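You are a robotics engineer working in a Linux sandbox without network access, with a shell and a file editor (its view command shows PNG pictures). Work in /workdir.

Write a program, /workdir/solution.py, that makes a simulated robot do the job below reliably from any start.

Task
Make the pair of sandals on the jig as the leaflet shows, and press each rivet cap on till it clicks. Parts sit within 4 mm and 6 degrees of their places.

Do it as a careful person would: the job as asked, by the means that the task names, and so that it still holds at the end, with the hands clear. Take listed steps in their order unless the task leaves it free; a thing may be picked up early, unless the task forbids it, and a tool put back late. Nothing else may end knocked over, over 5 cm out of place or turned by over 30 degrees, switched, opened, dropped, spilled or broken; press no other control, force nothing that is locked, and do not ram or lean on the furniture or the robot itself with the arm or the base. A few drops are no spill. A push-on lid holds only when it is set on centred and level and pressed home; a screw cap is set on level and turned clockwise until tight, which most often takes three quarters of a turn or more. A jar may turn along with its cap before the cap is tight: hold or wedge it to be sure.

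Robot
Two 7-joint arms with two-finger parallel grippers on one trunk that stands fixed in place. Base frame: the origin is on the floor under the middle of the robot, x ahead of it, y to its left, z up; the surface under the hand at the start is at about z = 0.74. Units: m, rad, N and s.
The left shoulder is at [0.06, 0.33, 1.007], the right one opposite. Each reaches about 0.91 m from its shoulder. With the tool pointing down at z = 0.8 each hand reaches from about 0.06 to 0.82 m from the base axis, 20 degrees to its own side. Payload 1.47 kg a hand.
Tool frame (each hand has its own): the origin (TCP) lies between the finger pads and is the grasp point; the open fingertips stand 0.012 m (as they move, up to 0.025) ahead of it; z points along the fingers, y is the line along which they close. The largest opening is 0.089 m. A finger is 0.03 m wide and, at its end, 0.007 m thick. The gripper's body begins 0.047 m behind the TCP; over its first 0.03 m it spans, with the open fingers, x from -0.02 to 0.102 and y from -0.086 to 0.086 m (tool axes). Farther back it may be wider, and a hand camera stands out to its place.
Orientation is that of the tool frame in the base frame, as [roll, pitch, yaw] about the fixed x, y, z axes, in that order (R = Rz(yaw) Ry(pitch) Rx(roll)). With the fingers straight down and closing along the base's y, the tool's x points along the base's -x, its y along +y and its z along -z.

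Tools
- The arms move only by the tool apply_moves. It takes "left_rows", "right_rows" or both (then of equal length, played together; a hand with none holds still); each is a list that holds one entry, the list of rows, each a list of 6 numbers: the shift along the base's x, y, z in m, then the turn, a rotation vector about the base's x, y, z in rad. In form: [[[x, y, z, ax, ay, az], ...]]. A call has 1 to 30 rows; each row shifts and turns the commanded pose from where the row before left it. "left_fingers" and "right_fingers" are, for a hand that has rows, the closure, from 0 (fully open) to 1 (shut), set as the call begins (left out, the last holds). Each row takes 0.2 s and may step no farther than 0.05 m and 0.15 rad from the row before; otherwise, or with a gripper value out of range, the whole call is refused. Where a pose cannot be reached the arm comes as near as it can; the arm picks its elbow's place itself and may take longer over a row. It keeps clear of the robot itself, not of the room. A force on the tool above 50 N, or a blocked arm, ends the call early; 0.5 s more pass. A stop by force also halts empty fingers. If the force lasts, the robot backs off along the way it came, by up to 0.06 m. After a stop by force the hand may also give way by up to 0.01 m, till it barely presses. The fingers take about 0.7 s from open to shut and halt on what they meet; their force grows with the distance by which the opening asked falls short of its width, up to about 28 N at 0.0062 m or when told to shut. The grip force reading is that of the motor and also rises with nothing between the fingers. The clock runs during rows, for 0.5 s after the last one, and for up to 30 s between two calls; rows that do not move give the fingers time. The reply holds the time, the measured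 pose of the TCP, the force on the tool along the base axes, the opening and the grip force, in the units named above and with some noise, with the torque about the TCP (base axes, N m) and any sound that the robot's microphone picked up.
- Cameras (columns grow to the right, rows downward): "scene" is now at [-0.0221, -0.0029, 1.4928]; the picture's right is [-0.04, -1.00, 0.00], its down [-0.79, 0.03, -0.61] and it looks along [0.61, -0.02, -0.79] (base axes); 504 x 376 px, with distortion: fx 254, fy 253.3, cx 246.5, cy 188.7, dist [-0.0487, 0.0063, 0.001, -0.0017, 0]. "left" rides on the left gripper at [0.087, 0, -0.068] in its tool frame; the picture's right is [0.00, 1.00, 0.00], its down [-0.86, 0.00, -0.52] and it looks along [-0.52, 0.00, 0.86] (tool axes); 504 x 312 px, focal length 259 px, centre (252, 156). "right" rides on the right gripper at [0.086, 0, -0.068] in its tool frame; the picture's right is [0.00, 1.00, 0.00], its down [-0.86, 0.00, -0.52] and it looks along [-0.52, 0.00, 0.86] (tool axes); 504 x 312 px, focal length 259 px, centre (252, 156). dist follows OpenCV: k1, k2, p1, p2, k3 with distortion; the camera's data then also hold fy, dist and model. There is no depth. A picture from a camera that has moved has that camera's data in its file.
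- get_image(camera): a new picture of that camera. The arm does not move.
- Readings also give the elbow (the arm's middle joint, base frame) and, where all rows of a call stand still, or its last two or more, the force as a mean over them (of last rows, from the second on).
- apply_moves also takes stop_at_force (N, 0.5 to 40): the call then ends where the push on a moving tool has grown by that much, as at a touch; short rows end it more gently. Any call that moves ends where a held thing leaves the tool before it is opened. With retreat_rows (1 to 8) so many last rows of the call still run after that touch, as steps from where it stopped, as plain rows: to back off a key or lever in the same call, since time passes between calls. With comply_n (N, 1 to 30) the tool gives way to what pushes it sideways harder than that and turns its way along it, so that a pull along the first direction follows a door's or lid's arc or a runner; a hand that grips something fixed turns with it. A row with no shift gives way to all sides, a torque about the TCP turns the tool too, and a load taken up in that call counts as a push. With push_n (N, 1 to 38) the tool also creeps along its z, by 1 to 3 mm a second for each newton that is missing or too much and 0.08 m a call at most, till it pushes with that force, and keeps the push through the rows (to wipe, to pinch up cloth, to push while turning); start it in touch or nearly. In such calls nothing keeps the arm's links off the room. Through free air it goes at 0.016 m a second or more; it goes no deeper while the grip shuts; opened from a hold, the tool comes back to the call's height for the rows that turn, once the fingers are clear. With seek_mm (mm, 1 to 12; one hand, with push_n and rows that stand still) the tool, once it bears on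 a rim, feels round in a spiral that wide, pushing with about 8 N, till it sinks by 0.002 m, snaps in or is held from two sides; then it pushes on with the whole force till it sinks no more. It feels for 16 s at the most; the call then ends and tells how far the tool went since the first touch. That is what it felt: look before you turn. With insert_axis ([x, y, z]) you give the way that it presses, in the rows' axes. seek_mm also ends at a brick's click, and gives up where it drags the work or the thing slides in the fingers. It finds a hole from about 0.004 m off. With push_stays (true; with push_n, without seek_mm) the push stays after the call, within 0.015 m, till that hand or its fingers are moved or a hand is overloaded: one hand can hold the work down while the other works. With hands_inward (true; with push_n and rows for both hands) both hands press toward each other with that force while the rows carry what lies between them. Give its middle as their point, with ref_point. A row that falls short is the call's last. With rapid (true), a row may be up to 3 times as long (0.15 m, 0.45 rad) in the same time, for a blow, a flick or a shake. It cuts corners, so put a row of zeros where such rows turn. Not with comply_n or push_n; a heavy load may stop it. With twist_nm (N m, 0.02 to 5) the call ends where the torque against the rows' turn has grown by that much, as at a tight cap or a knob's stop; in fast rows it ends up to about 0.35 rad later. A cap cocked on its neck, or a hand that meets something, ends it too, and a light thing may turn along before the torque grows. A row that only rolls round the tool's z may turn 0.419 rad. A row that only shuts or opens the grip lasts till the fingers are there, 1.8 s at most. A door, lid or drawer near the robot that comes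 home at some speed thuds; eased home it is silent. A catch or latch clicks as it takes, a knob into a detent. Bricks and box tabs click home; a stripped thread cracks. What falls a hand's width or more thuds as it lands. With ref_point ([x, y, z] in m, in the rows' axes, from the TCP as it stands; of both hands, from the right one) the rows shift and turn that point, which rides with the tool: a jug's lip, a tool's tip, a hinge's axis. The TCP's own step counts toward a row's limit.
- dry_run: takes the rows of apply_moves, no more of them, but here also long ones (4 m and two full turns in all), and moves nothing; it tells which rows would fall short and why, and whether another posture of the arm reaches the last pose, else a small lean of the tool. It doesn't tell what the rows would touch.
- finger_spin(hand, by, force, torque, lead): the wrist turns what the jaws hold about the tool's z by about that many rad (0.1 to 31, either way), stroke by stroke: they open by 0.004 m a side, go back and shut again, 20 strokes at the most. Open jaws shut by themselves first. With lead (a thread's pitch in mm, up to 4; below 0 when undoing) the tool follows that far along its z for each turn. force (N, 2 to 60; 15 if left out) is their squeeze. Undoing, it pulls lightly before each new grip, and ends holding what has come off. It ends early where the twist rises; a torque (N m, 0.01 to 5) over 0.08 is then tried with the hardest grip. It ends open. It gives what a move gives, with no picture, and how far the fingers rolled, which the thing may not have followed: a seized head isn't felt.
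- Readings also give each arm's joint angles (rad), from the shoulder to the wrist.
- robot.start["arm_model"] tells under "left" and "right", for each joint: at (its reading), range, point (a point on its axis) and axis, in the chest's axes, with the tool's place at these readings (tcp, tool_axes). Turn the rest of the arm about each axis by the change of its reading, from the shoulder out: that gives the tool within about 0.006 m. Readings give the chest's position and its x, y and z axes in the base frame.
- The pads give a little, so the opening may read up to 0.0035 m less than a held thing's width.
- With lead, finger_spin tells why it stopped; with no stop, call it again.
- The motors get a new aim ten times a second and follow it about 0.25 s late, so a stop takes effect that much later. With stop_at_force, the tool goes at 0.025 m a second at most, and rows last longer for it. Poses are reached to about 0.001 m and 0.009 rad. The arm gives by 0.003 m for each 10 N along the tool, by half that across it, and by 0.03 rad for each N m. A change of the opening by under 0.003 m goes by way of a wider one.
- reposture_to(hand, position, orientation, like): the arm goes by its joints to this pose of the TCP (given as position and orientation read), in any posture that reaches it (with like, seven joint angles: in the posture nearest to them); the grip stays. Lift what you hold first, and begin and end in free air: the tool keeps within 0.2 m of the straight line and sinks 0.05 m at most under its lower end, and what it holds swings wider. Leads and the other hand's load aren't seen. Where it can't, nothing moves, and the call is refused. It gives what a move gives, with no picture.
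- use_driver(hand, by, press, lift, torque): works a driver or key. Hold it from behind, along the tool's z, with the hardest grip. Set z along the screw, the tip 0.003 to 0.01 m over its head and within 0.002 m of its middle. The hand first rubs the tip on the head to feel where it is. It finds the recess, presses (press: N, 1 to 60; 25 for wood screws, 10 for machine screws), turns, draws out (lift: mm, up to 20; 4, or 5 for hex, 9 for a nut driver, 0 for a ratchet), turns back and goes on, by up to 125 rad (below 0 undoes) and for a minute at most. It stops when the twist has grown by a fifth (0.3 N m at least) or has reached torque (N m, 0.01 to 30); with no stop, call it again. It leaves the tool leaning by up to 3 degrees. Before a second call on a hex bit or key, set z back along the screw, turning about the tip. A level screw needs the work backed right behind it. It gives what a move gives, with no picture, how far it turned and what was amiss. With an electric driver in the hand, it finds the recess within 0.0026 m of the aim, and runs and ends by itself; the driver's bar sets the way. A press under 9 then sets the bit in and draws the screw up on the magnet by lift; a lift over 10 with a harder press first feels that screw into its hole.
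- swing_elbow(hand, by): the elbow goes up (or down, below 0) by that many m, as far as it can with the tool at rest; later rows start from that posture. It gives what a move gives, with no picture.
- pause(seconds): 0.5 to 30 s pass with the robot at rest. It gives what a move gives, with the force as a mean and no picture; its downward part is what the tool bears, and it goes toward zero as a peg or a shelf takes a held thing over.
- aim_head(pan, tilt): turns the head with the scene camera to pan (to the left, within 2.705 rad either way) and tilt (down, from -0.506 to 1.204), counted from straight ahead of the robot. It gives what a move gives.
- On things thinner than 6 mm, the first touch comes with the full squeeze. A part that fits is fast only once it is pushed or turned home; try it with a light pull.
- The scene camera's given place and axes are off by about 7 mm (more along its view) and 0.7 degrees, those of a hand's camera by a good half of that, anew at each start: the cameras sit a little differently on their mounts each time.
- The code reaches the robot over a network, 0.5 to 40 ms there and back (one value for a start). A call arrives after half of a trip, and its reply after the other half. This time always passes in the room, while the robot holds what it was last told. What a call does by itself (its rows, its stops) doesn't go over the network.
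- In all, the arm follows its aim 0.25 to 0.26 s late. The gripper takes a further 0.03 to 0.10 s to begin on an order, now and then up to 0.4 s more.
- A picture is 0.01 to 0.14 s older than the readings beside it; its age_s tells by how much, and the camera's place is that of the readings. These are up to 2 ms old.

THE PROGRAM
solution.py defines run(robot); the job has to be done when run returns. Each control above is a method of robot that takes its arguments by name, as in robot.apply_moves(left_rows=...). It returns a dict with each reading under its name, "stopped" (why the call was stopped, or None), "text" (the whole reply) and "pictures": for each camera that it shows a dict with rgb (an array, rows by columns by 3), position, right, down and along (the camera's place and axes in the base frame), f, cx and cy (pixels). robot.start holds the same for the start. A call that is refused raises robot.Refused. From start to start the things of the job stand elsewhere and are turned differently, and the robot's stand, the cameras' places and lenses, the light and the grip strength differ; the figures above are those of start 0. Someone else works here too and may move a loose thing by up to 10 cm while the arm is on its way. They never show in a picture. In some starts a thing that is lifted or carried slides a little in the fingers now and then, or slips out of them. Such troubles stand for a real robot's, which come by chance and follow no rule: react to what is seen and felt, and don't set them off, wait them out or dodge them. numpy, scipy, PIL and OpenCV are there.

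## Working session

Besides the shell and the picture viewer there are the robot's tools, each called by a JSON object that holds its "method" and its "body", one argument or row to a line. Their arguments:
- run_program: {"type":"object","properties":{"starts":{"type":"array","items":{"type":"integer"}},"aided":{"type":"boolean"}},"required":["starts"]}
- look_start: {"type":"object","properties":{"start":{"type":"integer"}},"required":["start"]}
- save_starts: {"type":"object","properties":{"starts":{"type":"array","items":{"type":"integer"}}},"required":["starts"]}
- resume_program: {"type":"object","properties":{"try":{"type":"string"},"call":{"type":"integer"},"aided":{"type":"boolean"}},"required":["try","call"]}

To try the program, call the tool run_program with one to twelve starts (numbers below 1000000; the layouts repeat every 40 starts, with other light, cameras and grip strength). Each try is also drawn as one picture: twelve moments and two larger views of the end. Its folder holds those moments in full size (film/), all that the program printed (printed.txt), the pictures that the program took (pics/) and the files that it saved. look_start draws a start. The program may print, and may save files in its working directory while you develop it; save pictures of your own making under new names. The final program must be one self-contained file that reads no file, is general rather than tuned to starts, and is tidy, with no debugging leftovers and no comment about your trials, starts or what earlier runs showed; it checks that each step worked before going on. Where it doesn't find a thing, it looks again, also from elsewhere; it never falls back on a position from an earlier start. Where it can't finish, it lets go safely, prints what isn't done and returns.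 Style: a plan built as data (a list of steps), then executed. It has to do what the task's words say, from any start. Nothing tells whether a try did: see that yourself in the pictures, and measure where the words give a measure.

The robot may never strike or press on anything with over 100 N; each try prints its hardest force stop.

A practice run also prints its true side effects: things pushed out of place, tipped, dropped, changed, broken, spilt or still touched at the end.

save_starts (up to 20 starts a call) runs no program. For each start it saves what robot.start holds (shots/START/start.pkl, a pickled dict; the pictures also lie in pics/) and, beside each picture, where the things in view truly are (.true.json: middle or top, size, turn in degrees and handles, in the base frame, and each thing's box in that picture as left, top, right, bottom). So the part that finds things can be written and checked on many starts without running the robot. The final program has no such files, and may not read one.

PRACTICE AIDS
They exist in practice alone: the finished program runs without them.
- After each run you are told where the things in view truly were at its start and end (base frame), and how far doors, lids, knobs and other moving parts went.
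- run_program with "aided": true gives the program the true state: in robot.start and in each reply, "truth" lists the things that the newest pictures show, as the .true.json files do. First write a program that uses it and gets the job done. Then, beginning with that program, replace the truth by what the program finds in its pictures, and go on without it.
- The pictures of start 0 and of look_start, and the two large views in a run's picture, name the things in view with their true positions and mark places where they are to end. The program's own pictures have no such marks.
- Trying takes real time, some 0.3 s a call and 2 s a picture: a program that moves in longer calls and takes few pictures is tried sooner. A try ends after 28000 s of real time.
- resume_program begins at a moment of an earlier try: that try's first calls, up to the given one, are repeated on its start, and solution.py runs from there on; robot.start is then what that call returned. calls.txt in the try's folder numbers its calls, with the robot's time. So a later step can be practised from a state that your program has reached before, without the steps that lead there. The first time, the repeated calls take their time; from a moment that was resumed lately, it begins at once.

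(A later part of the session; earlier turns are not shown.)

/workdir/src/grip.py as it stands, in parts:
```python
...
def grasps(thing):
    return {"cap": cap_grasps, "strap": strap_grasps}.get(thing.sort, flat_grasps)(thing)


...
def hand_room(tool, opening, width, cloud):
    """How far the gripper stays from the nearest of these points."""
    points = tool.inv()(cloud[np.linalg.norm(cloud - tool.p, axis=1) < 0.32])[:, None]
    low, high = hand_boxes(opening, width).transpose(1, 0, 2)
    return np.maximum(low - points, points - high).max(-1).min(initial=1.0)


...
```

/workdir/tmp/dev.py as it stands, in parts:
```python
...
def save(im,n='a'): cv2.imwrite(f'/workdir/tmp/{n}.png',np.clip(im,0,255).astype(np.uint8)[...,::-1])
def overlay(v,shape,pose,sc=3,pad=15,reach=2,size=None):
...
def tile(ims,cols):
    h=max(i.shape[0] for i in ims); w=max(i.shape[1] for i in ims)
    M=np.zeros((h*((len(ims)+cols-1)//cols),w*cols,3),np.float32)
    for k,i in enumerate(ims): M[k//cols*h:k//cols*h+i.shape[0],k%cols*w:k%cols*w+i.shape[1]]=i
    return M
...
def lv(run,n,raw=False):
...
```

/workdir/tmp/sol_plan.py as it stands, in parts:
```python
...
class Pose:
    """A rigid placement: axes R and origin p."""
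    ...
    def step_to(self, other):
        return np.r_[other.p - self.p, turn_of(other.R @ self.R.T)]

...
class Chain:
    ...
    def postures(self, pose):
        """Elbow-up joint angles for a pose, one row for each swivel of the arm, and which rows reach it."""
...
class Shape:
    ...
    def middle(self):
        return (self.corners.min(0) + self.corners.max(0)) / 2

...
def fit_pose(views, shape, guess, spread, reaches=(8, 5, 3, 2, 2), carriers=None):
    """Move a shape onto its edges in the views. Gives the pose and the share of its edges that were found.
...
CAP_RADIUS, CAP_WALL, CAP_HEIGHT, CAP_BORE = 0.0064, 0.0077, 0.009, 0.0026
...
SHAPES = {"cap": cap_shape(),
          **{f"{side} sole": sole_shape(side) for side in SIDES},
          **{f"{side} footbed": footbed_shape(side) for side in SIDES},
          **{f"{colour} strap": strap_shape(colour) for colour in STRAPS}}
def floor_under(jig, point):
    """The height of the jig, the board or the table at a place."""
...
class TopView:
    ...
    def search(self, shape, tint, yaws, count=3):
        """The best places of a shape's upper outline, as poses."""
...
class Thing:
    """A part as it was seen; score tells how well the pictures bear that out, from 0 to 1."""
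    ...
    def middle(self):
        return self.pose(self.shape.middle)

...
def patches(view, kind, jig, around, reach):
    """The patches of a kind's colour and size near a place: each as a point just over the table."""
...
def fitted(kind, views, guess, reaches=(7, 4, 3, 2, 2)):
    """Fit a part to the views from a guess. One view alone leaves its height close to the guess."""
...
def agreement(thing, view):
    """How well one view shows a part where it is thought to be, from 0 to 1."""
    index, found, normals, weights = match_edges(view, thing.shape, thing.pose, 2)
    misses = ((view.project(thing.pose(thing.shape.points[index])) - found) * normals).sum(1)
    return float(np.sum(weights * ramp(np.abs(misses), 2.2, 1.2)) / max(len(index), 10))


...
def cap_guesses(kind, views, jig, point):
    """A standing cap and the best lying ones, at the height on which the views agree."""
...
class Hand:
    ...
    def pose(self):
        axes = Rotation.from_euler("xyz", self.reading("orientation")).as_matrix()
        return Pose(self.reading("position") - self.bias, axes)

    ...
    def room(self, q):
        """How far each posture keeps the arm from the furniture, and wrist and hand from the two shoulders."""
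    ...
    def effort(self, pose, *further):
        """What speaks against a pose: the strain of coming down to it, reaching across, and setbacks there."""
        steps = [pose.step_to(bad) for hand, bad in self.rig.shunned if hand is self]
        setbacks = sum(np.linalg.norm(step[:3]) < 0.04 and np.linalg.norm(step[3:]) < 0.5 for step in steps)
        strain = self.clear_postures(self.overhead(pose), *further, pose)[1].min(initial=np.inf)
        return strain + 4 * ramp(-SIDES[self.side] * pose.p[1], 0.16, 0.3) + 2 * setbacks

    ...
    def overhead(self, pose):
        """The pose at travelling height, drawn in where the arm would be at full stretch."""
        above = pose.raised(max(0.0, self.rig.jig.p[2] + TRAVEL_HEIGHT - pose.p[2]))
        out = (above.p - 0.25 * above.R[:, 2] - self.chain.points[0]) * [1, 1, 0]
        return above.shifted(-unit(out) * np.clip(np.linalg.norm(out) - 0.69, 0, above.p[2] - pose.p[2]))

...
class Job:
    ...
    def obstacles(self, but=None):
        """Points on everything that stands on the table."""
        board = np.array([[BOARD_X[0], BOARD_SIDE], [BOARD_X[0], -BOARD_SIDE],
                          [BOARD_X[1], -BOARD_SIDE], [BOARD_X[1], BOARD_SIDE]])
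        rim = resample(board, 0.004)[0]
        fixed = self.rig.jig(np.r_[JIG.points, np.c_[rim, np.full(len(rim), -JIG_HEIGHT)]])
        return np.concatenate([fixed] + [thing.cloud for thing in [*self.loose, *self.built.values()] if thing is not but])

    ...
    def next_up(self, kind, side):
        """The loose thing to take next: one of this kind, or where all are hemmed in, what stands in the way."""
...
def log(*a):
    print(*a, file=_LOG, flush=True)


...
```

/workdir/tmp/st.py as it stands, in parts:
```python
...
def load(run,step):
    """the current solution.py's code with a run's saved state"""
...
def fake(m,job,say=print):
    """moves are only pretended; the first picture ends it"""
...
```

View /workdir/tmp/a.png

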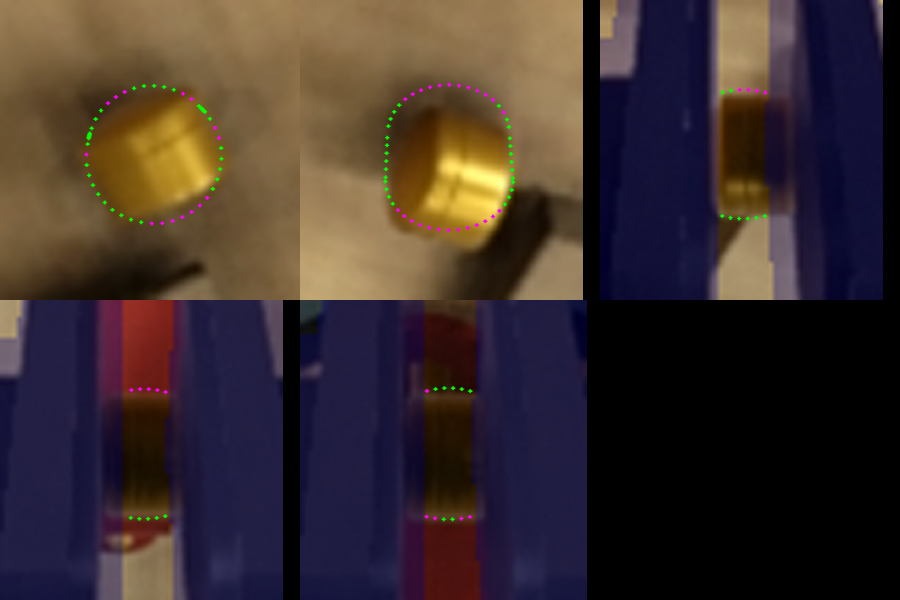

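```bash
cd /workdir && cat > tmp/b.py <<'EOF'
import re,glob,numpy as np
W=[];S=[];lines=[]
for f in sorted(glob.glob('/workdir/runs/0[12][0-9]_*/log.txt')+glob.glob('/workdir/runs/03*/log.txt')):
    if int(f.split('/')[-2][:3])<19: continue
    L=open(f).read().splitlines()
    for i,l in enumerate(L):
        m=re.match(r'move (\w+) (.*) (seat|aside)',l)
        if m:
            w=sh=None
            for k in L[i+1:i+10]:
                if "fingers': 1.0" in k and w is None: w=float(re.search(r' w([\d.]+)',k)[1])
                h=re.match(r'   held (.*?) ([\d.]+) \[',k)
                if h and sh is None: sh=float(h[2])
                if k.startswith('TROUBLE'): break
            lines.append((f.split('/')[-2],m[2].split()[-1] if 'strap' not in m[2] else m[2],m[3],w,sh))
import collections
d=collections.defaultdict(list)
for r,k,u,w,sh in lines: d[k,u].append((w,sh,r))
for k,v in sorted(d.items()):
    w=np.array([x[0] for x in v if x[0] is not None])*1e3; s=np.array([x[1] for x in v if x[1] is not None])
    print(k,len(v),'w',np.percentile(w,[0,2,10,50,90,100]).round(1),'share',np.sort(s)[:8])
    if k[1]=='aside': print('    ',[(round(x[0]*1e3,1) if x[0] is not None else None,x[1]) for x in v])
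print(sorted((x[0],x[2]) for x in d['cap','seat'] if x[0] is not None)[:8])
EOF
python3 tmp/b.py; grep -n "def fit_pose" -B2 -A32 src/see.py; grep -n "def match_edges" -A40 src/see.py | head -70
```

```text
('brown strap', 'aside') 6 w [53.5 53.5 53.6 53.6 53.8 53.8] share [0.78 0.78 0.86 0.86 0.88 0.91]
     [(53.5, 0.78), (53.6, 0.86), (53.8, 0.78), (53.7, 0.91), (53.7, 0.86), (53.6, 0.88)]
('brown strap', 'seat') 47 w [19.7 19.7 19.8 20.  20.2 20.4] share [0.92 0.93 0.93 0.94 0.94 0.94 0.94 0.95]
('cap', 'aside') 28 w [ 9.3 11.  12.6 12.8 12.9 13. ] share [0.   0.46 0.76 0.79 0.79 0.8  0.82 0.82]
     [(12.6, 1.0), (12.9, 1.0), (12.9, 0.79), (12.7, 1.0), (12.8, 1.0), (13.0, 1.0), (12.8, 0.82), (12.9, 0.8), (12.8, 0.82), (12.8, 0.82), (12.9, 0.79), (12.6, 0.84), (12.7, 0.76), (12.7, 0.82), (None, None), (12.9, 1.0), (12.8, 1.0), (12.8, 1.0), (13.0, 1.0), (12.7, 1.0), (9.3, 0.96), (12.8, 0.95), (12.9, 0.46), (12.9, 0.0), (12.7, 0.87), (12.9, 1.0), (12.6, 0.89), (12.8, 0.97)]
('cap', 'seat') 175 w [ 0.  12.4 12.6 12.8 13.  13.4] share [0.38 0.61 0.61 0.62 0.68 0.69 0.7  0.72]
('footbed', 'aside') 11 w [ 0.   0.   0.  21.  60.7 61.7] share [0.2  0.29 0.3  0.7  0.97 0.98 1.  ]
     [(61.7, 1.0), (0.0, None), (19.9, 0.29), (60.7, 0.2), (60.7, 0.3), (0.1, None), (0.0, None), (21.0, 0.97), (58.7, 0.7), (0.0, None), (21.2, 0.98)]
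('footbed', 'seat') 56 w [52.1 52.1 52.2 52.4 52.7 53. ] share [0.12 0.98 0.98 0.98 0.99 0.99 0.99 0.99]
('red strap', 'aside') 3 w [62.6 62.6 62.8 63.6 63.7 63.7] share [0.91 0.94 0.98]
     [(62.6, 0.94), (63.7, 0.91), (63.6, 0.98)]
('red strap', 'seat') 51 w [25.7 25.8 25.9 26.  26.2 26.3] share [0.9  0.91 0.94 0.95 0.95 0.95 0.95 0.96]
('sole', 'seat') 61 w [52.  52.1 52.3 52.4 52.6 52.8] share [0.42 0.82 0.83 0.85 0.85 0.88 0.88 0.89]
[(0.0, '029_start52'), (0.0089, '030_start79'), (0.0122, '030_start78'), (0.0124, '019_start40'), (0.0124, '030_start72'), (0.0124, '030_start73'), (0.0124, '030_start78'), (0.0125, '028_start68')]
252-
253-
254:def fit_pose(views, shape, guess, spread, reaches=(8, 5, 3, 2, 2), carriers=None):
255-    """Move a shape onto its edges in the views. Gives the pose and the share of its edges that were found.
256-
257-    spread is how far the guess may be off, along and about its outer axes. With carriers (one pose for
258-    each view) the guess and the result are counted in the carrier's frame.
259-    """
260-    carriers = carriers or [Pose()] * len(views)
261-    step = np.zeros(6)
262-
263-    def misses(values):
264-        pose = guess.nudged(values)
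265-        return np.concatenate([((view.project((carrier @ pose)(shape.points[index])) - found) * normals).sum(1)
266-                               for view, carrier, (index, found, normals, _) in zip(views, carriers, matches)])
267-
268-    for reach in reaches:
269-        matches = [match_edges(view, shape, carrier @ guess.nudged(step), reach)
270-                   for view, carrier in zip(views, carriers)]
271-        weights = np.concatenate([match[3] for match in matches])
272-        if weights.sum() < 8:
273-            return guess, 0.0
274-        step = solve(misses, weights, step, lambda values: values / spread, max(0.5 * reach, 0.9))
275-    return guess.nudged(step), float(np.mean(weights * ramp(np.abs(misses(step)), 1.6, 0.8)))
210:def match_edges(view, shape, pose, reach):
211-    """Search across each expected edge for the real one: indices, pixels found, directions and weights."""
212-    index, pixels, normals = visible_edges(view, shape, pose)
213-    if not len(index):
214-        return index, pixels, normals, np.zeros(0)
215-    offsets = np.arange(-reach - 2.5, reach + 2.6, 0.25)
216-    lines = pixels[:, None] + offsets[:, None] * normals[:, None]
217-    aside = normals[:, None, ::-1] * [0.7, -0.7]
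218-    picture = view.unstitched if shape.tints[0] in ("brown", "red") else view.rgb
219-    colours = (view.sample(picture, lines + aside) + view.sample(picture, lines - aside)) / 2
220-    likeness = np.zeros(colours.shape[:2], np.float32)
221-    for tint in set(shape.tints[index]):
222-        rows = shape.tints[index] == tint
223-        likeness[rows] = TINTS[tint](colours[rows])
224-    seen = view.shows(lines)
225-    drop = np.minimum(likeness[:, 4:-16] - likeness[:, 16:-4], 0.8) * (seen[:, 4:-16] & seen[:, 16:-4])
226-    drop += 0.25 * np.minimum(likeness[:, 8:-12] - likeness[:, 12:-8], 0.8) * (drop > 0)
227-    best = (drop * (1 - 0.45 * (offsets[10:-10] / reach) ** 2)).argmax(1)
228-    rows = np.arange(len(index))
229-    around = colours[rows[:, None], best[:, None] + np.arange(21)]
230-    change = around[:, 4] - around[:, 16]
231-    grey = change @ LUMA
232-    axis = grey[:, None] * LUMA + 0.03 * (change - grey[:, None])
233-    level = np.einsum("nsc,nc->ns", around, axis)
234-    slope = level[:, :-4] - level[:, 4:]
235-    peak = slope[:, 4:-4].argmax(1) + 4
236-    crest = np.maximum(slope - 0.5 * slope[rows, peak][:, None], 0) * (np.abs(np.arange(17) - peak[:, None]) <= 4)
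237-    shift = offsets[best + 2] + 0.25 * (crest @ np.arange(17)) / (crest.sum(1) + 1e-9)
238-    weights = ramp(drop[rows, best], 0.12, 0.45) * (crest.sum(1) > 0)
239-    return index, pixels + shift[:, None] * normals, normals, weights
240-
241-
242-def solve(misses, weights, values, prior, scale, steps=3):
243-    """Robust least squares: misses(values) in pixels; prior(values) in standard deviations."""
244-    probes = np.eye(len(values)) * 1e-5
245-    for _ in range(steps):
246-        r, s = misses(values), prior(values)
247-        J = np.stack([misses(values + d) - r for d in probes], 1) / 1e-5
248-        S = np.stack([prior(values + d) - s for d in probes], 1) / 1e-5
249-        w = weights / (1 + (r / scale) ** 2) ** 2 / max(scale, 1.0) ** 2
250-        values = values - np.linalg.solve(J.T @ (w[:, None] * J) + S.T @ S, J.T @ (w * r) + S.T @ s)
```

```bash
cd /workdir && cat > tmp/capset.py <<'EOF'
import re,glob,pickle,os
out=[]
for f in sorted(glob.glob('/workdir/runs/*/log.txt')):
    run=f.split('/')[-2]
    if int(run[:3])<19: continue
    L=open(f).read().splitlines(); pic=None; top=None
    for l in L:
        m=re.match(r'   \[pic v(\d+) ',l)
        if m: pic=int(m[1])
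        m=re.match(r'   seen cap ([\d.]+) \[(.*?)\] tilt (\d+) (confirmed)?',l)
        if m:
            if not m[4]: top=pic
            elif top is not None and os.path.exists(f'/workdir/runs/{run}/v{pic:03d}.pkl'):
                out.append((run,top,pic,[float(x) for x in m[2].split()],int(m[3]))); top=None
pickle.dump(out,open('/workdir/tmp/capset.pkl','wb'))
import collections
print(len(out),collections.Counter(round(o[4]/90)*90 for o in out))
EOF
python3 tmp/capset.py; cat > tmp/a.py <<'EOF'
from dev import *
from grip import *
S=pickle.load(open('/workdir/tmp/capset.pkl','rb')); R=[]
for run,a,b,p,tilt in S:
    V=[lv(run,a),lv(run,b)]; jig=V[0].jig; p=np.array(p)
    pts=sorted(patches(V[-1],'cap',jig,p,0.04),key=lambda x:np.linalg.norm(x-p))
    if not pts: continue
    T=[fitted('cap',V,g) for g in cap_guesses('cap',V,jig,pts[0])]
    up,ly=T[0],max(T[1:],key=lambda t:t.score)
    fl=floor_under(jig,p)
    R.append((run,a,b,tilt,up.score,ly.score,(up.pose.p[2]-fl-CAP_WALL/2)*1e3,(ly.pose.p[2]-fl-CAP_RADIUS)*1e3,agreement(up,V[0]),agreement(ly,V[0])))
pickle.dump(R,open('/workdir/tmp/capres.pkl','wb'))
A=np.array([r[3:] for r in R],float)
for name,m in (('up',A[:,0]<45),('down',A[:,0]>135)):
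    a=A[m]; print(name,len(a),'margin',np.percentile(a[:,1]-a[:,2],[0,2,10,50]).round(2),'dz up',np.percentile(a[:,3],[0,2,10,50,90,98,100]).round(1),'dz ly',np.percentile(a[:,4],[0,10,50,90,100]).round(1))
for r in R:
    if 45<r[3]<135 or r[4]-r[5]<0.08 or abs(r[6])>1.5: print(r[:4],np.round(r[4:],2))
EOF
time python3 tmp/a.py
```

```text
203 Counter({0: 178, 90: 21, 180: 4})
up 178 margin [0.03 0.06 0.08 0.13] dz up [-1.9 -1.5 -0.9 -0.   0.9  1.4  5. ] dz ly [-5.1 -4.  -2.9 -1.5  2.7]
down 4 margin [0.17 0.17 0.17 0.17] dz up [0.8 0.9 1.  1.3 1.5 1.5 1.5] dz ly [-2.1 -2.  -1.7 -1.5 -1.4]
('019_start40', 76, 77, 89) [0.72 0.79 2.83 1.   0.73 0.85]
('019_start40', 80, 81, 0) [ 0.81  0.75 -0.12 -2.39  0.94  0.73]
('019_start40', 105, 106, 0) [ 0.81  0.74 -0.07 -2.77  0.98  0.85]
('019_start49', 68, 69, 0) [ 0.84  0.77 -0.95 -2.92  0.91  0.76]
('019_start49', 81, 82, 0) [ 0.86  0.78 -0.74 -2.15  0.97  0.78]
('019_start49', 91, 92, 0) [ 0.88  0.82  0.62 -2.85  0.97  0.9 ]
('021_start43', 74, 75, 0) [ 0.84  0.79 -0.24 -2.85  0.93  0.82]
('021_start43', 84, 85, 0) [ 0.85  0.78  0.48 -2.24  0.95  0.73]
('021_start46', 71, 72, 0) [ 0.85  0.78 -0.74 -3.98  0.98  0.75]
('021_start46', 86, 87, 0) [ 0.87  0.66  1.73 -0.9   0.93  0.64]
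('021_start46', 115, 116, 89) [0.75 0.85 3.99 2.69 0.67 0.98]
('021_start60', 105, 106, 89) [0.76 0.88 3.84 0.7  0.71 0.99]
('028_start51', 83, 84, 0) [ 0.81  0.74 -0.27 -3.96  0.95  0.74]
('028_start54', 63, 64, 0) [ 0.91  0.75 -1.52 -4.62  1.    0.66]
('028_start54', 78, 79, 0) [ 0.87  0.79 -1.67 -5.    0.98  0.73]
('028_start59', 67, 68, 0) [ 0.88  0.8  -0.15 -3.16  0.97  0.79]
('028_start59', 77, 78, 0) [ 0.82  0.75  0.16 -2.12  0.85  0.63]
('028_start59', 91, 92, 0) [ 0.88  0.8   0.22 -2.93  0.98  0.74]
('028_start59', 106, 107, 89) [0.71 0.79 2.94 0.2  0.77 0.94]
('028_start59', 109, 110, 89) [0.71 0.77 2.34 0.03 0.81 0.93]
('028_start59', 112, 113, 88) [ 0.71  0.78  2.02 -0.58  0.78  0.96]
('028_start59', 115, 116, 88) [ 0.74  0.79  1.52 -0.44  0.83  0.92]
('028_start59', 118, 119, 88) [0.71 0.77 2.73 0.15 0.82 0.92]
('028_start59', 121, 122, 88) [0.7  0.79 2.88 0.28 0.75 0.97]
('028_start59', 124, 125, 88) [0.77 0.86 3.19 0.68 0.76 0.96]
('028_start59', 128, 129, 88) [ 0.72  0.79  1.97 -0.63  0.83  0.94]
('029_start52', 90, 91, 89) [0.82 0.88 2.93 0.8  0.82 0.94]
('029_start52', 94, 95, 88) [ 0.8   0.86  0.91 -0.86  0.78  0.92]
('029_start52', 98, 99, 89) [0.7  0.82 1.63 0.76 0.65 0.94]
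('029_start56', 80, 81, 0) [0.78 0.65 5.05 2.68 0.87 0.52]
('029_start59', 90, 91, 88) [0.72 0.84 2.53 1.15 0.7  0.94]
('029_start65', 94, 95, 0) [ 0.86  0.71 -1.92 -3.47  1.    0.73]
('030_start50', 104, 105, 90) [ 0.6   0.9   1.77 -0.29  0.76  0.98]
('030_start50', 108, 109, 88) [0.74 0.87 3.61 0.36 0.73 0.96]
('030_start62', 109, 110, 88) [0.75 0.8  2.92 1.92 0.78 0.96]
('030_start72', 99, 100, 88) [0.77 0.85 4.09 1.27 0.8  0.91]
('030_start72', 103, 104, 88) [0.78 0.86 4.11 1.59 0.78 0.95]
('030_start73', 74, 75, 88) [0.71 0.77 2.24 0.64 0.8  0.92]
('030_start79', 71, 72, 0) [ 0.69  0.63 -0.55 -2.41  0.68  0.61]
('030_start79', 86, 87, 0) [0.81 0.79 2.52 0.74 0.83 0.83]
('030_start79', 101, 102, 0) [ 0.87  0.8  -0.47 -4.45  0.92  0.68]
real	0m42.201s
user	0m41.598s
sys	0m0.533s
```

```bash
cd /workdir && grep -n -E "held (left|right) (sole|footbed) 0\.[0-5]" runs/0{19,2,3}*/log.txt | cut -c1-200; ./L 030_start62 | sed -n '/== left sole/,/== right sole/p' | cut -c1-200
```

```text
runs/021_start46/log.txt:225:   held right footbed 0.29 [-3.6  0.2 -1.3  3.9 10.8 -2.9] [-56.9 -42.8  27.5]
runs/021_start46/log.txt:228:   held right footbed 0.34 [-2.4  0.2 -1.8 11.  23.7  1.4] [-55.7 -42.8  26.9]
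runs/028_start56/log.txt:165:   held left footbed 0.12 [ 2.2 -0.2  1.1 -3.1 25.1  2.1] [65.4 -0.2 25.3]
runs/028_start56/log.txt:220:   held right footbed 0.2 [ -1.9  -0.2   0.5  -7.1 -15.6  36.7] [ 0.6  3.3 22.6]
runs/028_start56/log.txt:223:   held right footbed 0.21 [-2.1 -0.1  0.2 -9.8 -9.1 42.2] [ 0.4  3.4 22.4]
runs/029_start56/log.txt:199:   held right footbed 0.3 [ -0.7   0.3  -0.6 -10.6  23.8  44.3] [ 1.   3.8 22.1]
runs/030_start62/log.txt:87:   held left sole 0.42 [  1.5   0.6  -0.9  13.4 -23.7   4.4] [65.7  0.6 27.1]
runs/030_start62/log.txt:90:   held left sole 0.37 [  1.2   0.5  -1.1   6.8 -17.3   6.4] [65.4  0.5 26.9]
runs/030_start62/log.txt:94:   held left sole 0.37 [ 1.7  0.5 -1.8 14.6 -1.8  5.3] [65.9  0.5 26.2]
runs/030_start62/log.txt:102:   held left sole 0.37 [ -0.3   0.7   1.8  -8.9 -14.9  10.7] [63.9  0.7 29.8]
runs/030_start62/log.txt:110:   held left sole 0.4 [ -0.1   0.7   1.6  -8.6 -12.9  11.6] [64.   0.7 29.6]
runs/030_start62/log.txt:118:   held left sole 0.38 [ -0.1   0.7   1.6  -7.8 -11.2  11.4] [64.1  0.7 29.6]
runs/030_start62/log.txt:126:   held left sole 0.39 [ -0.3   0.7   1.6 -10.4 -10.1  11.3] [63.9  0.7 29.6]
runs/030_start62/log.txt:134:   held left sole 0.4 [ -0.1   0.8   1.5  -8.7 -10.1  12.1] [64.1  0.8 29.5]
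runs/030_start62/log.txt:142:   held left sole 0.39 [-0.1  0.8  1.5 -7.6 -9.5 11.9] [64.1  0.8 29.5]
runs/030_start62/log.txt:150:   held left sole 0.37 [-0.1  0.7  1.5 -8.8 -9.8 10.9] [64.1  0.7 29.5]
== left sole on the left sandal (step 4, call 62, cpu 25)
   seen left sole 0.98 [0.6637 0.2113 0.7626] tilt 0  None
   seen left sole 0.96 [0.6638 0.2115 0.7625] tilt 0 confirmed [0.97, 0.96]
move left left sole seat [0.526 0.017 0.792]
   held left sole 0.42 [  1.5   0.6  -0.9  13.4 -23.7   4.4] [65.7  0.6 27.1]
   held left sole 0.37 [  1.2   0.5  -1.1   6.8 -17.3   6.4] [65.4  0.5 26.9]
   jig [-0.1  0.2  0.  -0.   0.  -1.4] 0.96
   held left sole 0.37 [ 1.7  0.5 -1.8 14.6 -1.8  5.3] [65.9  0.5 26.2]
   jig [-0.2  0.1  0.  -0.   0.  -1.2] 0.98
   inserted [0. 0.] [ 0.5 -0.9  4.1 -0.3 -3.1  2.2]
   held left sole 0.37 [ -0.3   0.7   1.8  -8.9 -14.9  10.7] [63.9  0.7 29.8]
   jig [-0.2  0.4 -0.  -0.   0.  -1.7] 0.97
   inserted [0. 0.] [ 0.3  0.   3.8  0.7 -1.1  2.8]
   held left sole 0.4 [ -0.1   0.7   1.6  -8.6 -12.9  11.6] [64.   0.7 29.6]
   jig [-0.1  0.4  0.  -0.   0.  -1.5] 0.95
   inserted [-1.3  0. ] [-0.5  0.   3.9  0.7  1.9 -8.4]
   held left sole 0.38 [ -0.1   0.7   1.6  -7.8 -11.2  11.4] [64.1  0.7 29.6]
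   jig [ 0.   0.3  0.  -0.   0.  -2. ] 0.97
   inserted [1.3 0. ] [ 1.6  0.3  3.8  1.7 -1.1  3.1]
   held left sole 0.39 [ -0.3   0.7   1.6 -10.4 -10.1  11.3] [63.9  0.7 29.6]
   jig [-0.5  0.3  0.  -0.   0.  -1.7] 0.98
   inserted [0.  1.2] [-0.3 -1.4  3.5 -4.3  2.9  2.7]
   held left sole 0.4 [ -0.1   0.8   1.5  -8.7 -10.1  12.1] [64.1  0.8 29.5]
   jig [-0.1  0.2  0.  -0.   0.  -2. ] 0.98
   inserted [ 0.  -1.2] [ 1.2  1.1  3.8  2.9  1.9 -6.9]
   held left sole 0.39 [-0.1  0.8  1.5 -7.6 -9.5 11.9] [64.1  0.8 29.5]
   jig [-0.1  0.1  0.  -0.   0.  -2. ] 0.98
   inserted [-2.4  0. ] [-2.4 -0.   4.  -1.3 -1.1  1. ]
   held left sole 0.37 [-0.1  0.7  1.5 -8.8 -9.8 10.9] [64.1  0.7 29.5]
   jig [-0.1  0.2  0.  -0.   0.  -1.7] 0.95
   inserted [2.4 0. ] [ 2.1  0.4  3.7  0.7 -1.1 -1.3]
TROUBLE the left sole does not go onto its seat
   state 50 (at 50, call 118, cpu 28)
   seen left sole 0.98 [0.6652 0.2079 0.7626] tilt 0  None
   seen left sole 0.97 [0.6651 0.2081 0.7629] tilt 0 confirmed [0.98, 0.96]
move left left sole seat [0.526 0.017 0.792]
   held left sole 0.89 [ 0.   0.8 -0.1 -1.7 -0.3  1. ] [64.5  0.8 27.6]
   held left sole 0.88 [ 0.1  0.1 -0.1 -0.2  0.7  0.4] [64.6  0.8 27.5]
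   jig [-0.4  0.1  0.  -0.   0.  -1.6] 0.96
   held left sole 0.81 [ 0.   0.  -0.   2.1 -0.6  0.1] [64.7  0.9 27.4]
   jig [-0.1  0.3  0.  -0.   0.  -1.7] 0.97
   inserted [0. 0.] [ 0.2  1.2  0.5  2.1 -0.9 -3.7]
   check left sole 0.52 [ 0.1  0.7  0.4  3.3 -6.7 -9.6] high 1.1 0.86
   jig [-0.1  0.2 -0.  -0.   0.  -0.5] 0.74
   sandal [ 0.2 62.8 -3.5] -0.0108
== right sole on the right sandal (step 5, call 146, cpu 31)
```

```bash
cd /workdir && cat > tmp/a.py <<'EOF'
from dev import *
from grip import *
import re
ims=[]
for run,line in (('030_start62',87),('028_start56',165),('028_start56',220),('029_start56',199),('021_start46',225)):
    L=open(f'/workdir/runs/{run}/log.txt').read().splitlines()
    n=int(re.search(r'v(\d+)',L[line-2])[1]); v=lv(run,n)
    m=re.match(r'   held (.*?) ([\d.]+) \[(.*?)\] \[(.*?)\]',L[line-1]); kind=m[1]; st=np.array(m[3].split(),float)/1e3; p=np.array(m[4].split(),float)/1e3-st[:3]
    sh=SHAPES[kind]
    t=Thing(kind,Pose())
    G=[g.hold for g in grasps(t)]; G.sort(key=lambda h:np.linalg.norm(h.p-p))
    cands=[Pose(p,h.R) for h in G if np.linalg.norm(h.p-G[0].p)<0.004]
    spread=np.array([0.003, 5e-4, 0.002, 0.02, 0.05, 0.02])
    for g in cands:
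        pose,share=fit_pose([v],sh,g,spread,(6,4,3,2,2),[v.tool]); print(run,kind,v.opening,'base',round(share,2),np.round(g.step_to(pose)*1e3,1))
    g=cands[0]
    ims.append(overlay(v,sh,v.tool@g,size=420,pad=20))
    pose,share=fit_pose([v],sh,g,spread*[3,2,2,2,2,4],(20,12,6,4,3,2,2),[v.tool]); print('   wide',round(share,2),np.round(g.step_to(pose)*1e3,1))
save(tile(ims,3))
EOF
python3 tmp/a.py
```

```text
030_start62 left sole 0.052 base 0.68 [  1.1   1.4   1.1  18.5 -37.5  32.8]
   wide 0.93 [  0.6   2.2   3.7   3.  -65.3  43. ]
028_start56 left footbed 0.0412 base 0.2 [ 3.8 -0.   2.2 -3.1 -9.  15.2]
   wide 0.39 [  2.3  -0.3   6.1  57.4 120.2   4.8]
028_start56 right footbed 0.0602 base 0.19 [  0.6  -0.7  -0.9 -15.5   9.4  20.2]
   wide 1.0 [ -5.    1.3   0.1  -3.6 -24.7  81. ]
029_start56 right footbed 0.0607 base 0.26 [-1.4 -0.1  0.1 -6.9 -4.8 33.9]
   wide 1.0 [-2.8  1.2 -0.3 -2.  -1.5 72.5]
021_start46 right footbed 0.0199 base 0.4 [ 5.1 -0.2 -0.3 -9.9 -0.3 17.4]
   wide 0.87 [  8.3  -0.9  -5.2  -6.5  28.5 158. ]
```

View /workdir/tmp/a.png

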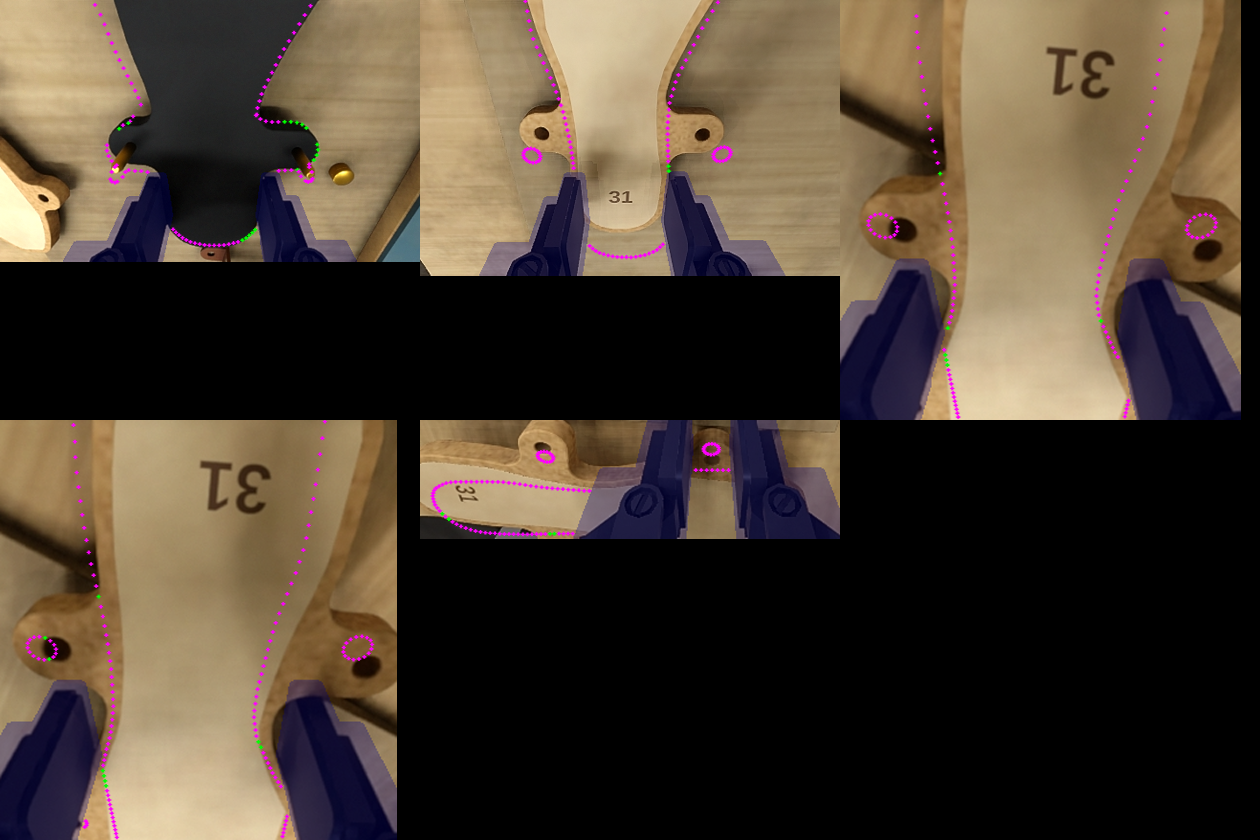

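```bash
cd /workdir && for r in 030_start43 030_start73; do sed -n '/== right footbed/,/== red strap on the left/p' runs/$r/log.txt | grep -E -B3 -A1 "TROUBLE|seen|^move|fingers': 1.0" | grep -v "^--" | cut -c1-170 | head -48; echo; done
```

```text
   t189.4 repos r n0 p[ 0.5351 -0.4406  0.8944] w0.0888 f[ 0.  -0.3 -0.3] q[-0.1  0.4 -0.   1.7 -0.2  1.4  2.6]   
   t190.4 apply r n2 p[ 0.535  -0.4406  0.8944] w0.0888 f[-0.5 -1.3  0.3] q[-0.1  0.4 -0.   1.7 -0.2  1.4  2.6] {'right_fingers': 0.0}  
   [pic v032 right]
   seen right footbed 1.0 [ 0.5119 -0.4527  0.7535] tilt 7  None
   t196.4 repos r n0 p[ 0.5262 -0.3889  0.8838] w0.0888 f[-0.4 -1.1  0.6] q[-0.2  0.1  0.   2.1  0.2  0.9  0.8]   
   t197.5 apply r n3 p[ 0.5259 -0.3887  0.8142] w0.0399 f[ 0.6 -0.3  0. ] q[-0.2  0.3  0.   2.2  0.2  0.7  0.8] {'right_fingers': 0.551}  
   [pic v033 right]
   seen right footbed 0.98 [ 0.5123 -0.4527  0.7536] tilt 8 confirmed [0.99, 0.99]
move right right footbed aside [ 0.505 -0.256  0.776]
   t200.7 apply r n2 p[ 0.5272 -0.389   0.8143] w0.0367 f[-0.4 -1.  -0.7] q[-0.2  0.3  0.   2.2  0.2  0.7  0.8] {'right_fingers': 0.587}  
   t201.6 apply r n2 p[ 0.5265 -0.3888  0.8045] w0.0374 f[-0.5 -0.3  0.2] q[-0.2  0.3  0.   2.2  0.2  0.7  0.8]   
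   t203.2 apply r n5 p[ 0.5269 -0.3894  0.7847] w0.0367 f[ 0.3 -0.4 -0.5] q[-0.2  0.3  0.   2.2  0.2  0.6  0.8] {'stop_at_force': 6}  
   t204.7 apply r n4 p[ 0.5269 -0.3894  0.7846] w0.0001 f[-0.5  1.2  0.2] q[-0.2  0.3  0.   2.2  0.2  0.6  0.8] {'right_fingers': 1.0}  
   t206.4 apply r n3 p[ 0.5269 -0.3894  0.7846] w0.0369 f[-0.4  0.2 -0.4] q[-0.2  0.3  0.   2.2  0.2  0.6  0.8] {'right_fingers': 0.587}  
TROUBLE the fingers did not close on the right footbed as they should
   state 50 (at 50, call 146, cpu 41)
   t211.5 repos r n0 p[ 0.4992 -0.4314  0.8944] w0.0369 f[-0.2 -0.9  0.5] q[-0.1 -0.1  0.   2.5 -0.7  0.6  1.5]   
   t212.8 apply r n2 p[ 0.4994 -0.4312  0.8944] w0.0886 f[ 0.7 -0.1  0. ] q[-0.1 -0.1  0.   2.5 -0.7  0.6  1.5] {'right_fingers': 0.0}  
   [pic v034 right]
   seen right footbed 1.0 [ 0.5067 -0.4633  0.7521] tilt 6  None
   t220.1 repos r n0 p[ 0.5354 -0.4039  0.8843] w0.0886 f[ 0.3 -0.7 -0.6] q[-0.2  0.2  0.   2.1  0.1  0.9 -2.1]   
   t221.2 apply r n3 p[ 0.5345 -0.4033  0.8093] w0.0400 f[ 0.1  0.3 -0.6] q[-0.2  0.3  0.   2.2  0.1  0.7 -2.1] {'right_fingers': 0.551}  
   [pic v035 right]
   seen right footbed 1.0 [ 0.5067 -0.4633  0.7525] tilt 7 confirmed [1.0, 1.0]
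move right right footbed aside [ 0.483 -0.254  0.776]
   t224.0 apply r n2 p[ 0.5362 -0.4027  0.8116] w0.0372 f[ 0.5  0.4 -0.3] q[-0.2  0.3  0.1  2.2  0.2  0.7 -2.1] {'right_fingers': 0.587}  
   t224.9 apply r n2 p[ 0.5347 -0.4027  0.8015] w0.0372 f[ 0.2  0.7 -0.1] q[-0.2  0.3  0.1  2.2  0.2  0.7 -2.1]   
   t226.4 apply r n5 p[ 0.5351 -0.403   0.7823] w0.0372 f[-0.7  0.6  0.8] q[-0.2  0.3  0.1  2.2  0.2  0.6 -2.1] {'stop_at_force': 6}  
   t227.7 apply r n4 p[ 0.5346 -0.4039  0.7824] w0.0000 f[ 0.5  0.  -0.9] q[-0.2  0.3  0.1  2.2  0.2  0.6 -2.1] {'right_fingers': 1.0} stopped in row 3 (right hand): the 
   t229.0 apply r n3 p[ 0.5346 -0.4039  0.7824] w0.0369 f[0.5 0.1 0.4] q[-0.2  0.3  0.1  2.2  0.2  0.6 -2.1] {'right_fingers': 0.587}  
TROUBLE the fingers did not close on the right footbed as they should
   state 51 (at 51, call 158, cpu 48)
   t238.2 repos r n0 p[ 0.5291 -0.4507  0.8942] w0.0369 f[-0.6 -0.5  0.1] q[-0.1  0.4 -0.1  1.7 -0.2  1.4  2.6]   
   t239.9 apply r n2 p[ 0.5291 -0.4507  0.8942] w0.0888 f[-0.4 -0.6 -0.5] q[-0.1  0.4 -0.1  1.7 -0.2  1.4  2.6] {'right_fingers': 0.0}  
   [pic v036 right]
   seen right footbed 1.0 [ 0.4966 -0.4681  0.7517] tilt 5  None
   t250.4 repos r n0 p[ 0.4668 -0.4267  0.8837] w0.0888 f[-0.2 -1.1  0.1] q[-0.3 -0.   0.   2.3  0.1  0.9 -1.9]   
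   t251.5 apply r n3 p[ 0.4662 -0.4264  0.8083] w0.0402 f[ 0.4  0.2 -0.3] q[-0.3  0.1  0.   2.4  0.2  0.6 -1.9] {'right_fingers': 0.551}  
   [pic v037 right]
   seen right footbed 1.0 [ 0.4965 -0.4681  0.7519] tilt 6 confirmed [1.0, 1.0]
move right right footbed aside [ 0.442 -0.3    0.776]
   t254.8 apply r n2 p[ 0.4662 -0.4266  0.8084] w0.0368 f[-1.  -0.4  0.3] q[-0.3  0.1  0.   2.4  0.2  0.7 -2. ] {'right_fingers': 0.587}  
   t255.7 apply r n2 p[ 0.4662 -0.4266  0.7988] w0.0368 f[ 0.  -0.9 -0.4] q[-0.3  0.1  0.   2.4  0.2  0.6 -2. ]   
   t257.2 apply r n5 p[ 0.4669 -0.4258  0.779 ] w0.0368 f[0.2 0.3 0.9] q[-0.3  0.2  0.   2.4  0.2  0.6 -2. ] {'stop_at_force': 6}  
   t258.9 apply r n4 p[ 0.4667 -0.4266  0.7793] w0.0210 f[-0.6  0.6  0.1] q[-0.3  0.2  0.   2.4  0.2  0.6 -2. ] {'right_fingers': 1.0}  
   t260.0 apply r n3 p[ 0.4662 -0.4269  0.799 ] w0.0210 f[ 0.1  0.4 -0.2] q[-0.3  0.1  0.   2.4  0.2  0.6 -2. ]   
   t271.3 repos r n0 p[ 0.4685 -0.337   0.8958] w0.0328 f[-0.5 -0.4  0.8] q[-0.1 -0.3 -0.   2.7  0.6  0.4 -1.1]   
   t272.8 apply r n2 p[ 0.4685 -0.3367  0.8956] w0.0887 f[-0.2  0.   0.7] q[-0.1 -0.3 -0.   2.7  0.6  0.4 -1.1] {'right_fingers': 0.0}  

   t198.5 repos r n0 p[ 0.4778 -0.4423  0.8928] w0.0889 f[-0.6 -0.6 -0.2] q[-0.1 -0.   0.   2.4 -0.6  0.9  1.9]   
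   t199.4 apply r n2 p[ 0.4774 -0.4427  0.893 ] w0.0889 f[ 0.6 -0.8  0.5] q[-0.1 -0.   0.   2.4 -0.6  0.9  1.9] {'right_fingers': 0.0}  
   [pic v032 right]
   seen right footbed 1.0 [ 0.4765 -0.4701  0.7512] tilt 5  None
   t205.3 repos r n0 p[ 0.5225 -0.4186  0.8836] w0.0889 f[-0.1  0.   0.8] q[-0.1  0.1 -0.2  2.1  0.1  0.9  1.3]   
   t206.4 apply r n3 p[ 0.5217 -0.4188  0.8072] w0.0398 f[-0.5  0.8 -0.3] q[-0.1  0.3 -0.2  2.2  0.2  0.7  1.2] {'right_fingers': 0.551}  
   [pic v033 right]
   seen right footbed 1.0 [ 0.4768 -0.4702  0.7515] tilt 6 confirmed [1.0, 1.0]
move right right footbed aside [ 0.454 -0.255  0.776]
   t210.4 apply r n2 p[ 0.5215 -0.4204  0.8074] w0.0374 f[0.2 0.5 0.6] q[-0.1  0.3 -0.2  2.2  0.2  0.7  1.2] {'right_fingers': 0.587}  
   t211.3 apply r n2 p[ 0.5208 -0.4195  0.7978] w0.0374 f[-0.1  0.2  0.4] q[-0.1  0.3 -0.2  2.2  0.2  0.7  1.2]   
   t212.8 apply r n5 p[ 0.5221 -0.4199  0.7794] w0.0374 f[-0.7 -0.2  0.6] q[-0.1  0.3 -0.1  2.2  0.3  0.6  1.2] {'stop_at_force': 6}  
   t214.3 apply r n4 p[ 0.5221 -0.4199  0.7794] w0.0000 f[ 0.2 -0.5  0.1] q[-0.1  0.3 -0.1  2.2  0.3  0.6  1.2] {'right_fingers': 1.0}  
   t215.8 apply r n3 p[ 0.5221 -0.4199  0.7794] w0.0366 f[-0.3 -0.7  0.1] q[-0.1  0.3 -0.1  2.2  0.3  0.6  1.2] {'right_fingers': 0.587}  
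TROUBLE the fingers did not close on the right footbed as they should
   state 50 (at 50, call 148, cpu 48)
   t221.9 repos r n0 p[ 0.4773 -0.4435  0.8924] w0.0366 f[-0.1 -0.1 -0.5] q[ 0.1 -0.  -0.1  2.4 -0.6  0.9  1.9]   
   t223.2 apply r n2 p[ 0.4774 -0.4434  0.8923] w0.0889 f[-0.1  0.3  0.5] q[ 0.1 -0.  -0.1  2.4 -0.6  0.9  1.9] {'right_fingers': 0.0}  
   [pic v034 right]
   seen right footbed 1.0 [ 0.4704 -0.4742  0.7514] tilt 4  None
   t231.2 repos r n0 p[ 0.4511 -0.4254  0.884 ] w0.0889 f[-0.8 -0.6  0.1] q[-0.1 -0.1 -0.2  2.4  0.1  0.9 -1.7]   
   t232.3 apply r n3 p[ 0.4521 -0.4261  0.8075] w0.0403 f[-0.7 -0.1  0.1] q[-0.1  0.1 -0.2  2.5  0.2  0.6 -1.7] {'right_fingers': 0.551}  
   [pic v035 right]
   seen right footbed 1.0 [ 0.4704 -0.4741  0.7511] tilt 5 confirmed [1.0, 1.0]
move right right footbed aside [ 0.451 -0.273  0.776]
   t237.6 apply r n2 p[ 0.4509 -0.4263  0.8061] w0.0370 f[-0.5 -0.5 -0.5] q[-0.1  0.1 -0.2  2.5  0.2  0.6 -1.7] {'right_fingers': 0.587}  
   t238.5 apply r n2 p[ 0.4505 -0.4258  0.7959] w0.0370 f[-0.6 -0.7 -1. ] q[-0.1  0.1 -0.2  2.5  0.2  0.6 -1.8]   
   t240.1 apply r n5 p[ 0.4506 -0.4252  0.7772] w0.0370 f[0.2 0.2 0.3] q[-0.1  0.2 -0.1  2.5  0.2  0.5 -1.8] {'stop_at_force': 6}  
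   t241.8 apply r n4 p[ 0.4505 -0.4252  0.7772] w0.0212 f[ 0.  -0.4  0.3] q[-0.1  0.2 -0.1  2.5  0.2  0.5 -1.8] {'right_fingers': 1.0}  
   t242.9 apply r n3 p[ 0.4508 -0.4248  0.7971] w0.0212 f[-0.7 -0.7 -0.2] q[-0.1  0.1 -0.2  2.5  0.2  0.6 -1.7]   
   t256.2 repos r n0 p[ 0.4306 -0.3022  0.8955] w0.0334 f[-0.2  0.   0.4] q[ 0.  -0.3  0.2  2.6 -0.5  0.8  1.7]   
   t257.6 apply r n2 p[ 0.4306 -0.3022  0.8954] w0.0891 f[ 0.7 -0.1  1. ] q[ 0.  -0.3  0.2  2.6 -0.5  0.8  1.7] {'right_fingers': 0.0}  
   [pic v038 right]
   seen right footbed 1.0 [ 0.4417 -0.3259  0.7543] tilt 0  None
   t260.5 repos r n0 p[ 0.3957 -0.2805  0.8842] w0.0891 f[ 0.2 -0.4  0.9] q[ 0.1 -0.3  0.   2.6 -0.   0.8  0.9]   
   t261.9 apply r n4 p[ 0.3964 -0.2813  0.7995] w0.0667 f[0.2 0.9 0.5] q[ 0.1 -0.1  0.   2.7 -0.   0.5  0.9] {'right_fingers': 0.249}  
   [pic v039 right]
   seen right footbed 1.0 [ 0.4419 -0.3259  0.7541] tilt 0 confirmed [1.0, 1.0]
move right right footbed seat [ 0.377 -0.106  0.801]
   t263.5 apply r n2 p[ 0.3952 -0.2816  0.7983] w0.0667 f[ 0.2 -0.1  1.4] q[ 0.1 -0.1 -0.   2.7  0.   0.5  0.9] {'right_fingers': 0.249}  
   t264.4 apply r n2 p[ 0.3956 -0.2816  0.7888] w0.0667 f[ 0.  -0.3 -0.6] q[ 0.1 -0.1  0.   2.7  0.   0.5  0.9]   
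   t265.9 apply r n5 p[ 0.3959 -0.2816  0.7738] w0.0667 f[-0.2  0.3  0.2] q[ 0.1 -0.   0.   2.7  0.   0.4  0.9] {'stop_at_force': 6}  
   t267.6 apply r n4 p[ 0.3959 -0.2816  0.7741] w0.0525 f[-0.5 -0.2  1. ] q[ 0.1 -0.   0.   2.7  0.   0.4  0.9] {'right_fingers': 1.0}  
   t268.7 apply r n3 p[ 0.3955 -0.2816  0.7938] w0.0525 f[ 0.7  0.8 -0.8] q[ 0.1 -0.1  0.   2.7  0.   0.5  0.9]   
```

```bash
cd /workdir && cat > tmp/a.py <<'EOF'
from st import *
m,job=load('030_start75',50+1); fake(m,job)
t=job.next_up('brown strap','right'); print(t.middle.round(3),t.pose.R.round(2),t.score, job.rig.jig.p)
cloud=job.obstacles(t)
for g in m.grasps(t):
    print(g.use,round(g.cost,1),g.tool.p.round(3),g.tool.R[:,2].round(2),g.tool.R[:,0].round(2),'room',round(m.hand_room(g.tool,g.opening,g.width,cloud),4),[round(h.effort(g.tool),1) for h in job.hands.values()])
    for h in job.hands.values():
        for pose in (g.tool,h.overhead(g.tool)):
            q,ok=h.chain.postures(pose); print('      ',h.side,ok.sum(),h.room(q)[ok].round(2))
EOF
python3 tmp/a.py; grep -E "pic|seen" runs/030_start75/log.txt | tail -4
```

```text
[0.206 0.35  0.753] [[-0.01  0.19 -0.98]
 [-0.04 -0.98 -0.19]
 [-1.    0.04  0.02]] 0.8217152490902544 [0.44022914 0.00557689 0.76892218]
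tip 0.3 [0.205 0.35  0.771] [ 0.28  0.02 -0.96] [-0.94 -0.19 -0.28] room 0.0092 [np.float64(inf), np.float64(inf)]
       left 0 []
       left 0 []
       right 17 [-0.12 -0.12 -0.11 -0.11 -0.1  -0.1  -0.09 -0.09 -0.09 -0.09 -0.09 -0.09 -0.09 -0.09 -0.09 -0.09 -0.09]
       right 17 [-0.09 -0.09 -0.09 -0.09 -0.09 -0.09 -0.09 -0.09 -0.09 -0.09 -0.09 -0.09 -0.09 -0.09 -0.09 -0.09 -0.09]
tip 0.5 [0.207 0.351 0.77 ] [ 0.17 -0.   -0.99] [-0.97 -0.19 -0.16] room 0.0059 [np.float64(inf), np.float64(inf)]
       left 0 []
       left 0 []
       right 17 [-0.1  -0.1  -0.1  -0.1  -0.09 -0.08 -0.08 -0.08 -0.08 -0.08 -0.08 -0.08 -0.08 -0.08 -0.08 -0.08 -0.08]
       right 17 [-0.08 -0.08 -0.08 -0.08 -0.08 -0.08 -0.08 -0.08 -0.08 -0.08 -0.08 -0.08 -0.08 -0.08 -0.08 -0.08 -0.08]
tip 0.7 [0.205 0.35  0.775] [ 0.28  0.02 -0.96] [-0.94 -0.19 -0.28] room 0.0129 [np.float64(inf), np.float64(inf)]
       left 0 []
       left 0 []
       right 17 [-0.12 -0.12 -0.11 -0.11 -0.1  -0.1  -0.09 -0.09 -0.09 -0.09 -0.09 -0.09 -0.09 -0.09 -0.09 -0.09 -0.09]
       right 17 [-0.09 -0.09 -0.09 -0.09 -0.09 -0.09 -0.09 -0.09 -0.09 -0.09 -0.09 -0.09 -0.09 -0.09 -0.09 -0.09 -0.09]
tip 0.9 [0.207 0.351 0.774] [ 0.17 -0.   -0.99] [-0.97 -0.19 -0.16] room 0.0091 [np.float64(inf), np.float64(inf)]
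       left 0 []
       left 0 []
       right 17 [-0.1  -0.1  -0.1  -0.1  -0.09 -0.08 -0.08 -0.08 -0.08 -0.08 -0.08 -0.08 -0.08 -0.08 -0.08 -0.08 -0.08]
       right 17 [-0.08 -0.08 -0.08 -0.08 -0.08 -0.08 -0.08 -0.08 -0.08 -0.08 -0.08 -0.08 -0.08 -0.08 -0.08 -0.08 -0.08]
tip 1.1 [0.205 0.351 0.779] [ 0.28  0.02 -0.96] [-0.94 -0.19 -0.28] room 0.0167 [np.float64(inf), np.float64(inf)]
       left 0 []
       left 0 []
       right 17 [-0.12 -0.12 -0.11 -0.11 -0.1  -0.1  -0.09 -0.09 -0.09 -0.09 -0.09 -0.09 -0.09 -0.09 -0.09 -0.09 -0.09]
       right 17 [-0.09 -0.09 -0.09 -0.09 -0.09 -0.09 -0.09 -0.09 -0.09 -0.09 -0.09 -0.09 -0.09 -0.09 -0.09 -0.09 -0.09]
tip 1.3 [0.207 0.351 0.778] [ 0.17 -0.   -0.99] [-0.97 -0.19 -0.16] room 0.0129 [np.float64(inf), np.float64(inf)]
       left 0 []
       left 0 []
       right 17 [-0.1  -0.1  -0.1  -0.09 -0.09 -0.08 -0.08 -0.08 -0.08 -0.08 -0.08 -0.08 -0.08 -0.08 -0.08 -0.08 -0.08]
       right 17 [-0.08 -0.08 -0.08 -0.08 -0.08 -0.08 -0.08 -0.08 -0.08 -0.08 -0.08 -0.08 -0.08 -0.08 -0.08 -0.08 -0.08]
shift 8.0 [0.187 0.347 0.778] [-0.01 -0.04 -1.  ] [ 0.19 -0.98  0.04] room 0.0245 [np.float64(inf), np.float64(inf)]
       left 0 []
       left 1 [-0.07]
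       right 12 [-0.08 -0.08 -0.08 -0.08 -0.07 -0.07 -0.07 -0.07 -0.07 -0.07 -0.07 -0.07]
       right 12 [-0.07 -0.07 -0.07 -0.07 -0.07 -0.07 -0.07 -0.07 -0.07 -0.07 -0.07 -0.07]
shift 8.0 [0.187 0.347 0.778] [-0.01 -0.04 -1.  ] [-0.19  0.98 -0.04] room 0.0245 [np.float64(inf), np.float64(inf)]
       left 0 []
       left 1 [-0.07]
       right 17 [-0.08 -0.08 -0.08 -0.08 -0.07 -0.07 -0.07 -0.07 -0.07 -0.07 -0.07 -0.07 -0.07 -0.07 -0.07 -0.07 -0.07]
       right 17 [-0.07 -0.07 -0.07 -0.07 -0.07 -0.07 -0.07 -0.07 -0.07 -0.07 -0.07 -0.07 -0.07 -0.07 -0.07 -0.07 -0.07]
   [pic v063 left]
   seen brown strap 0.81 [0.2065 0.3495 0.7521] tilt 89  None
   [pic v064 left]
   seen brown strap 0.81 [0.2063 0.35   0.7522] tilt 90  None
```

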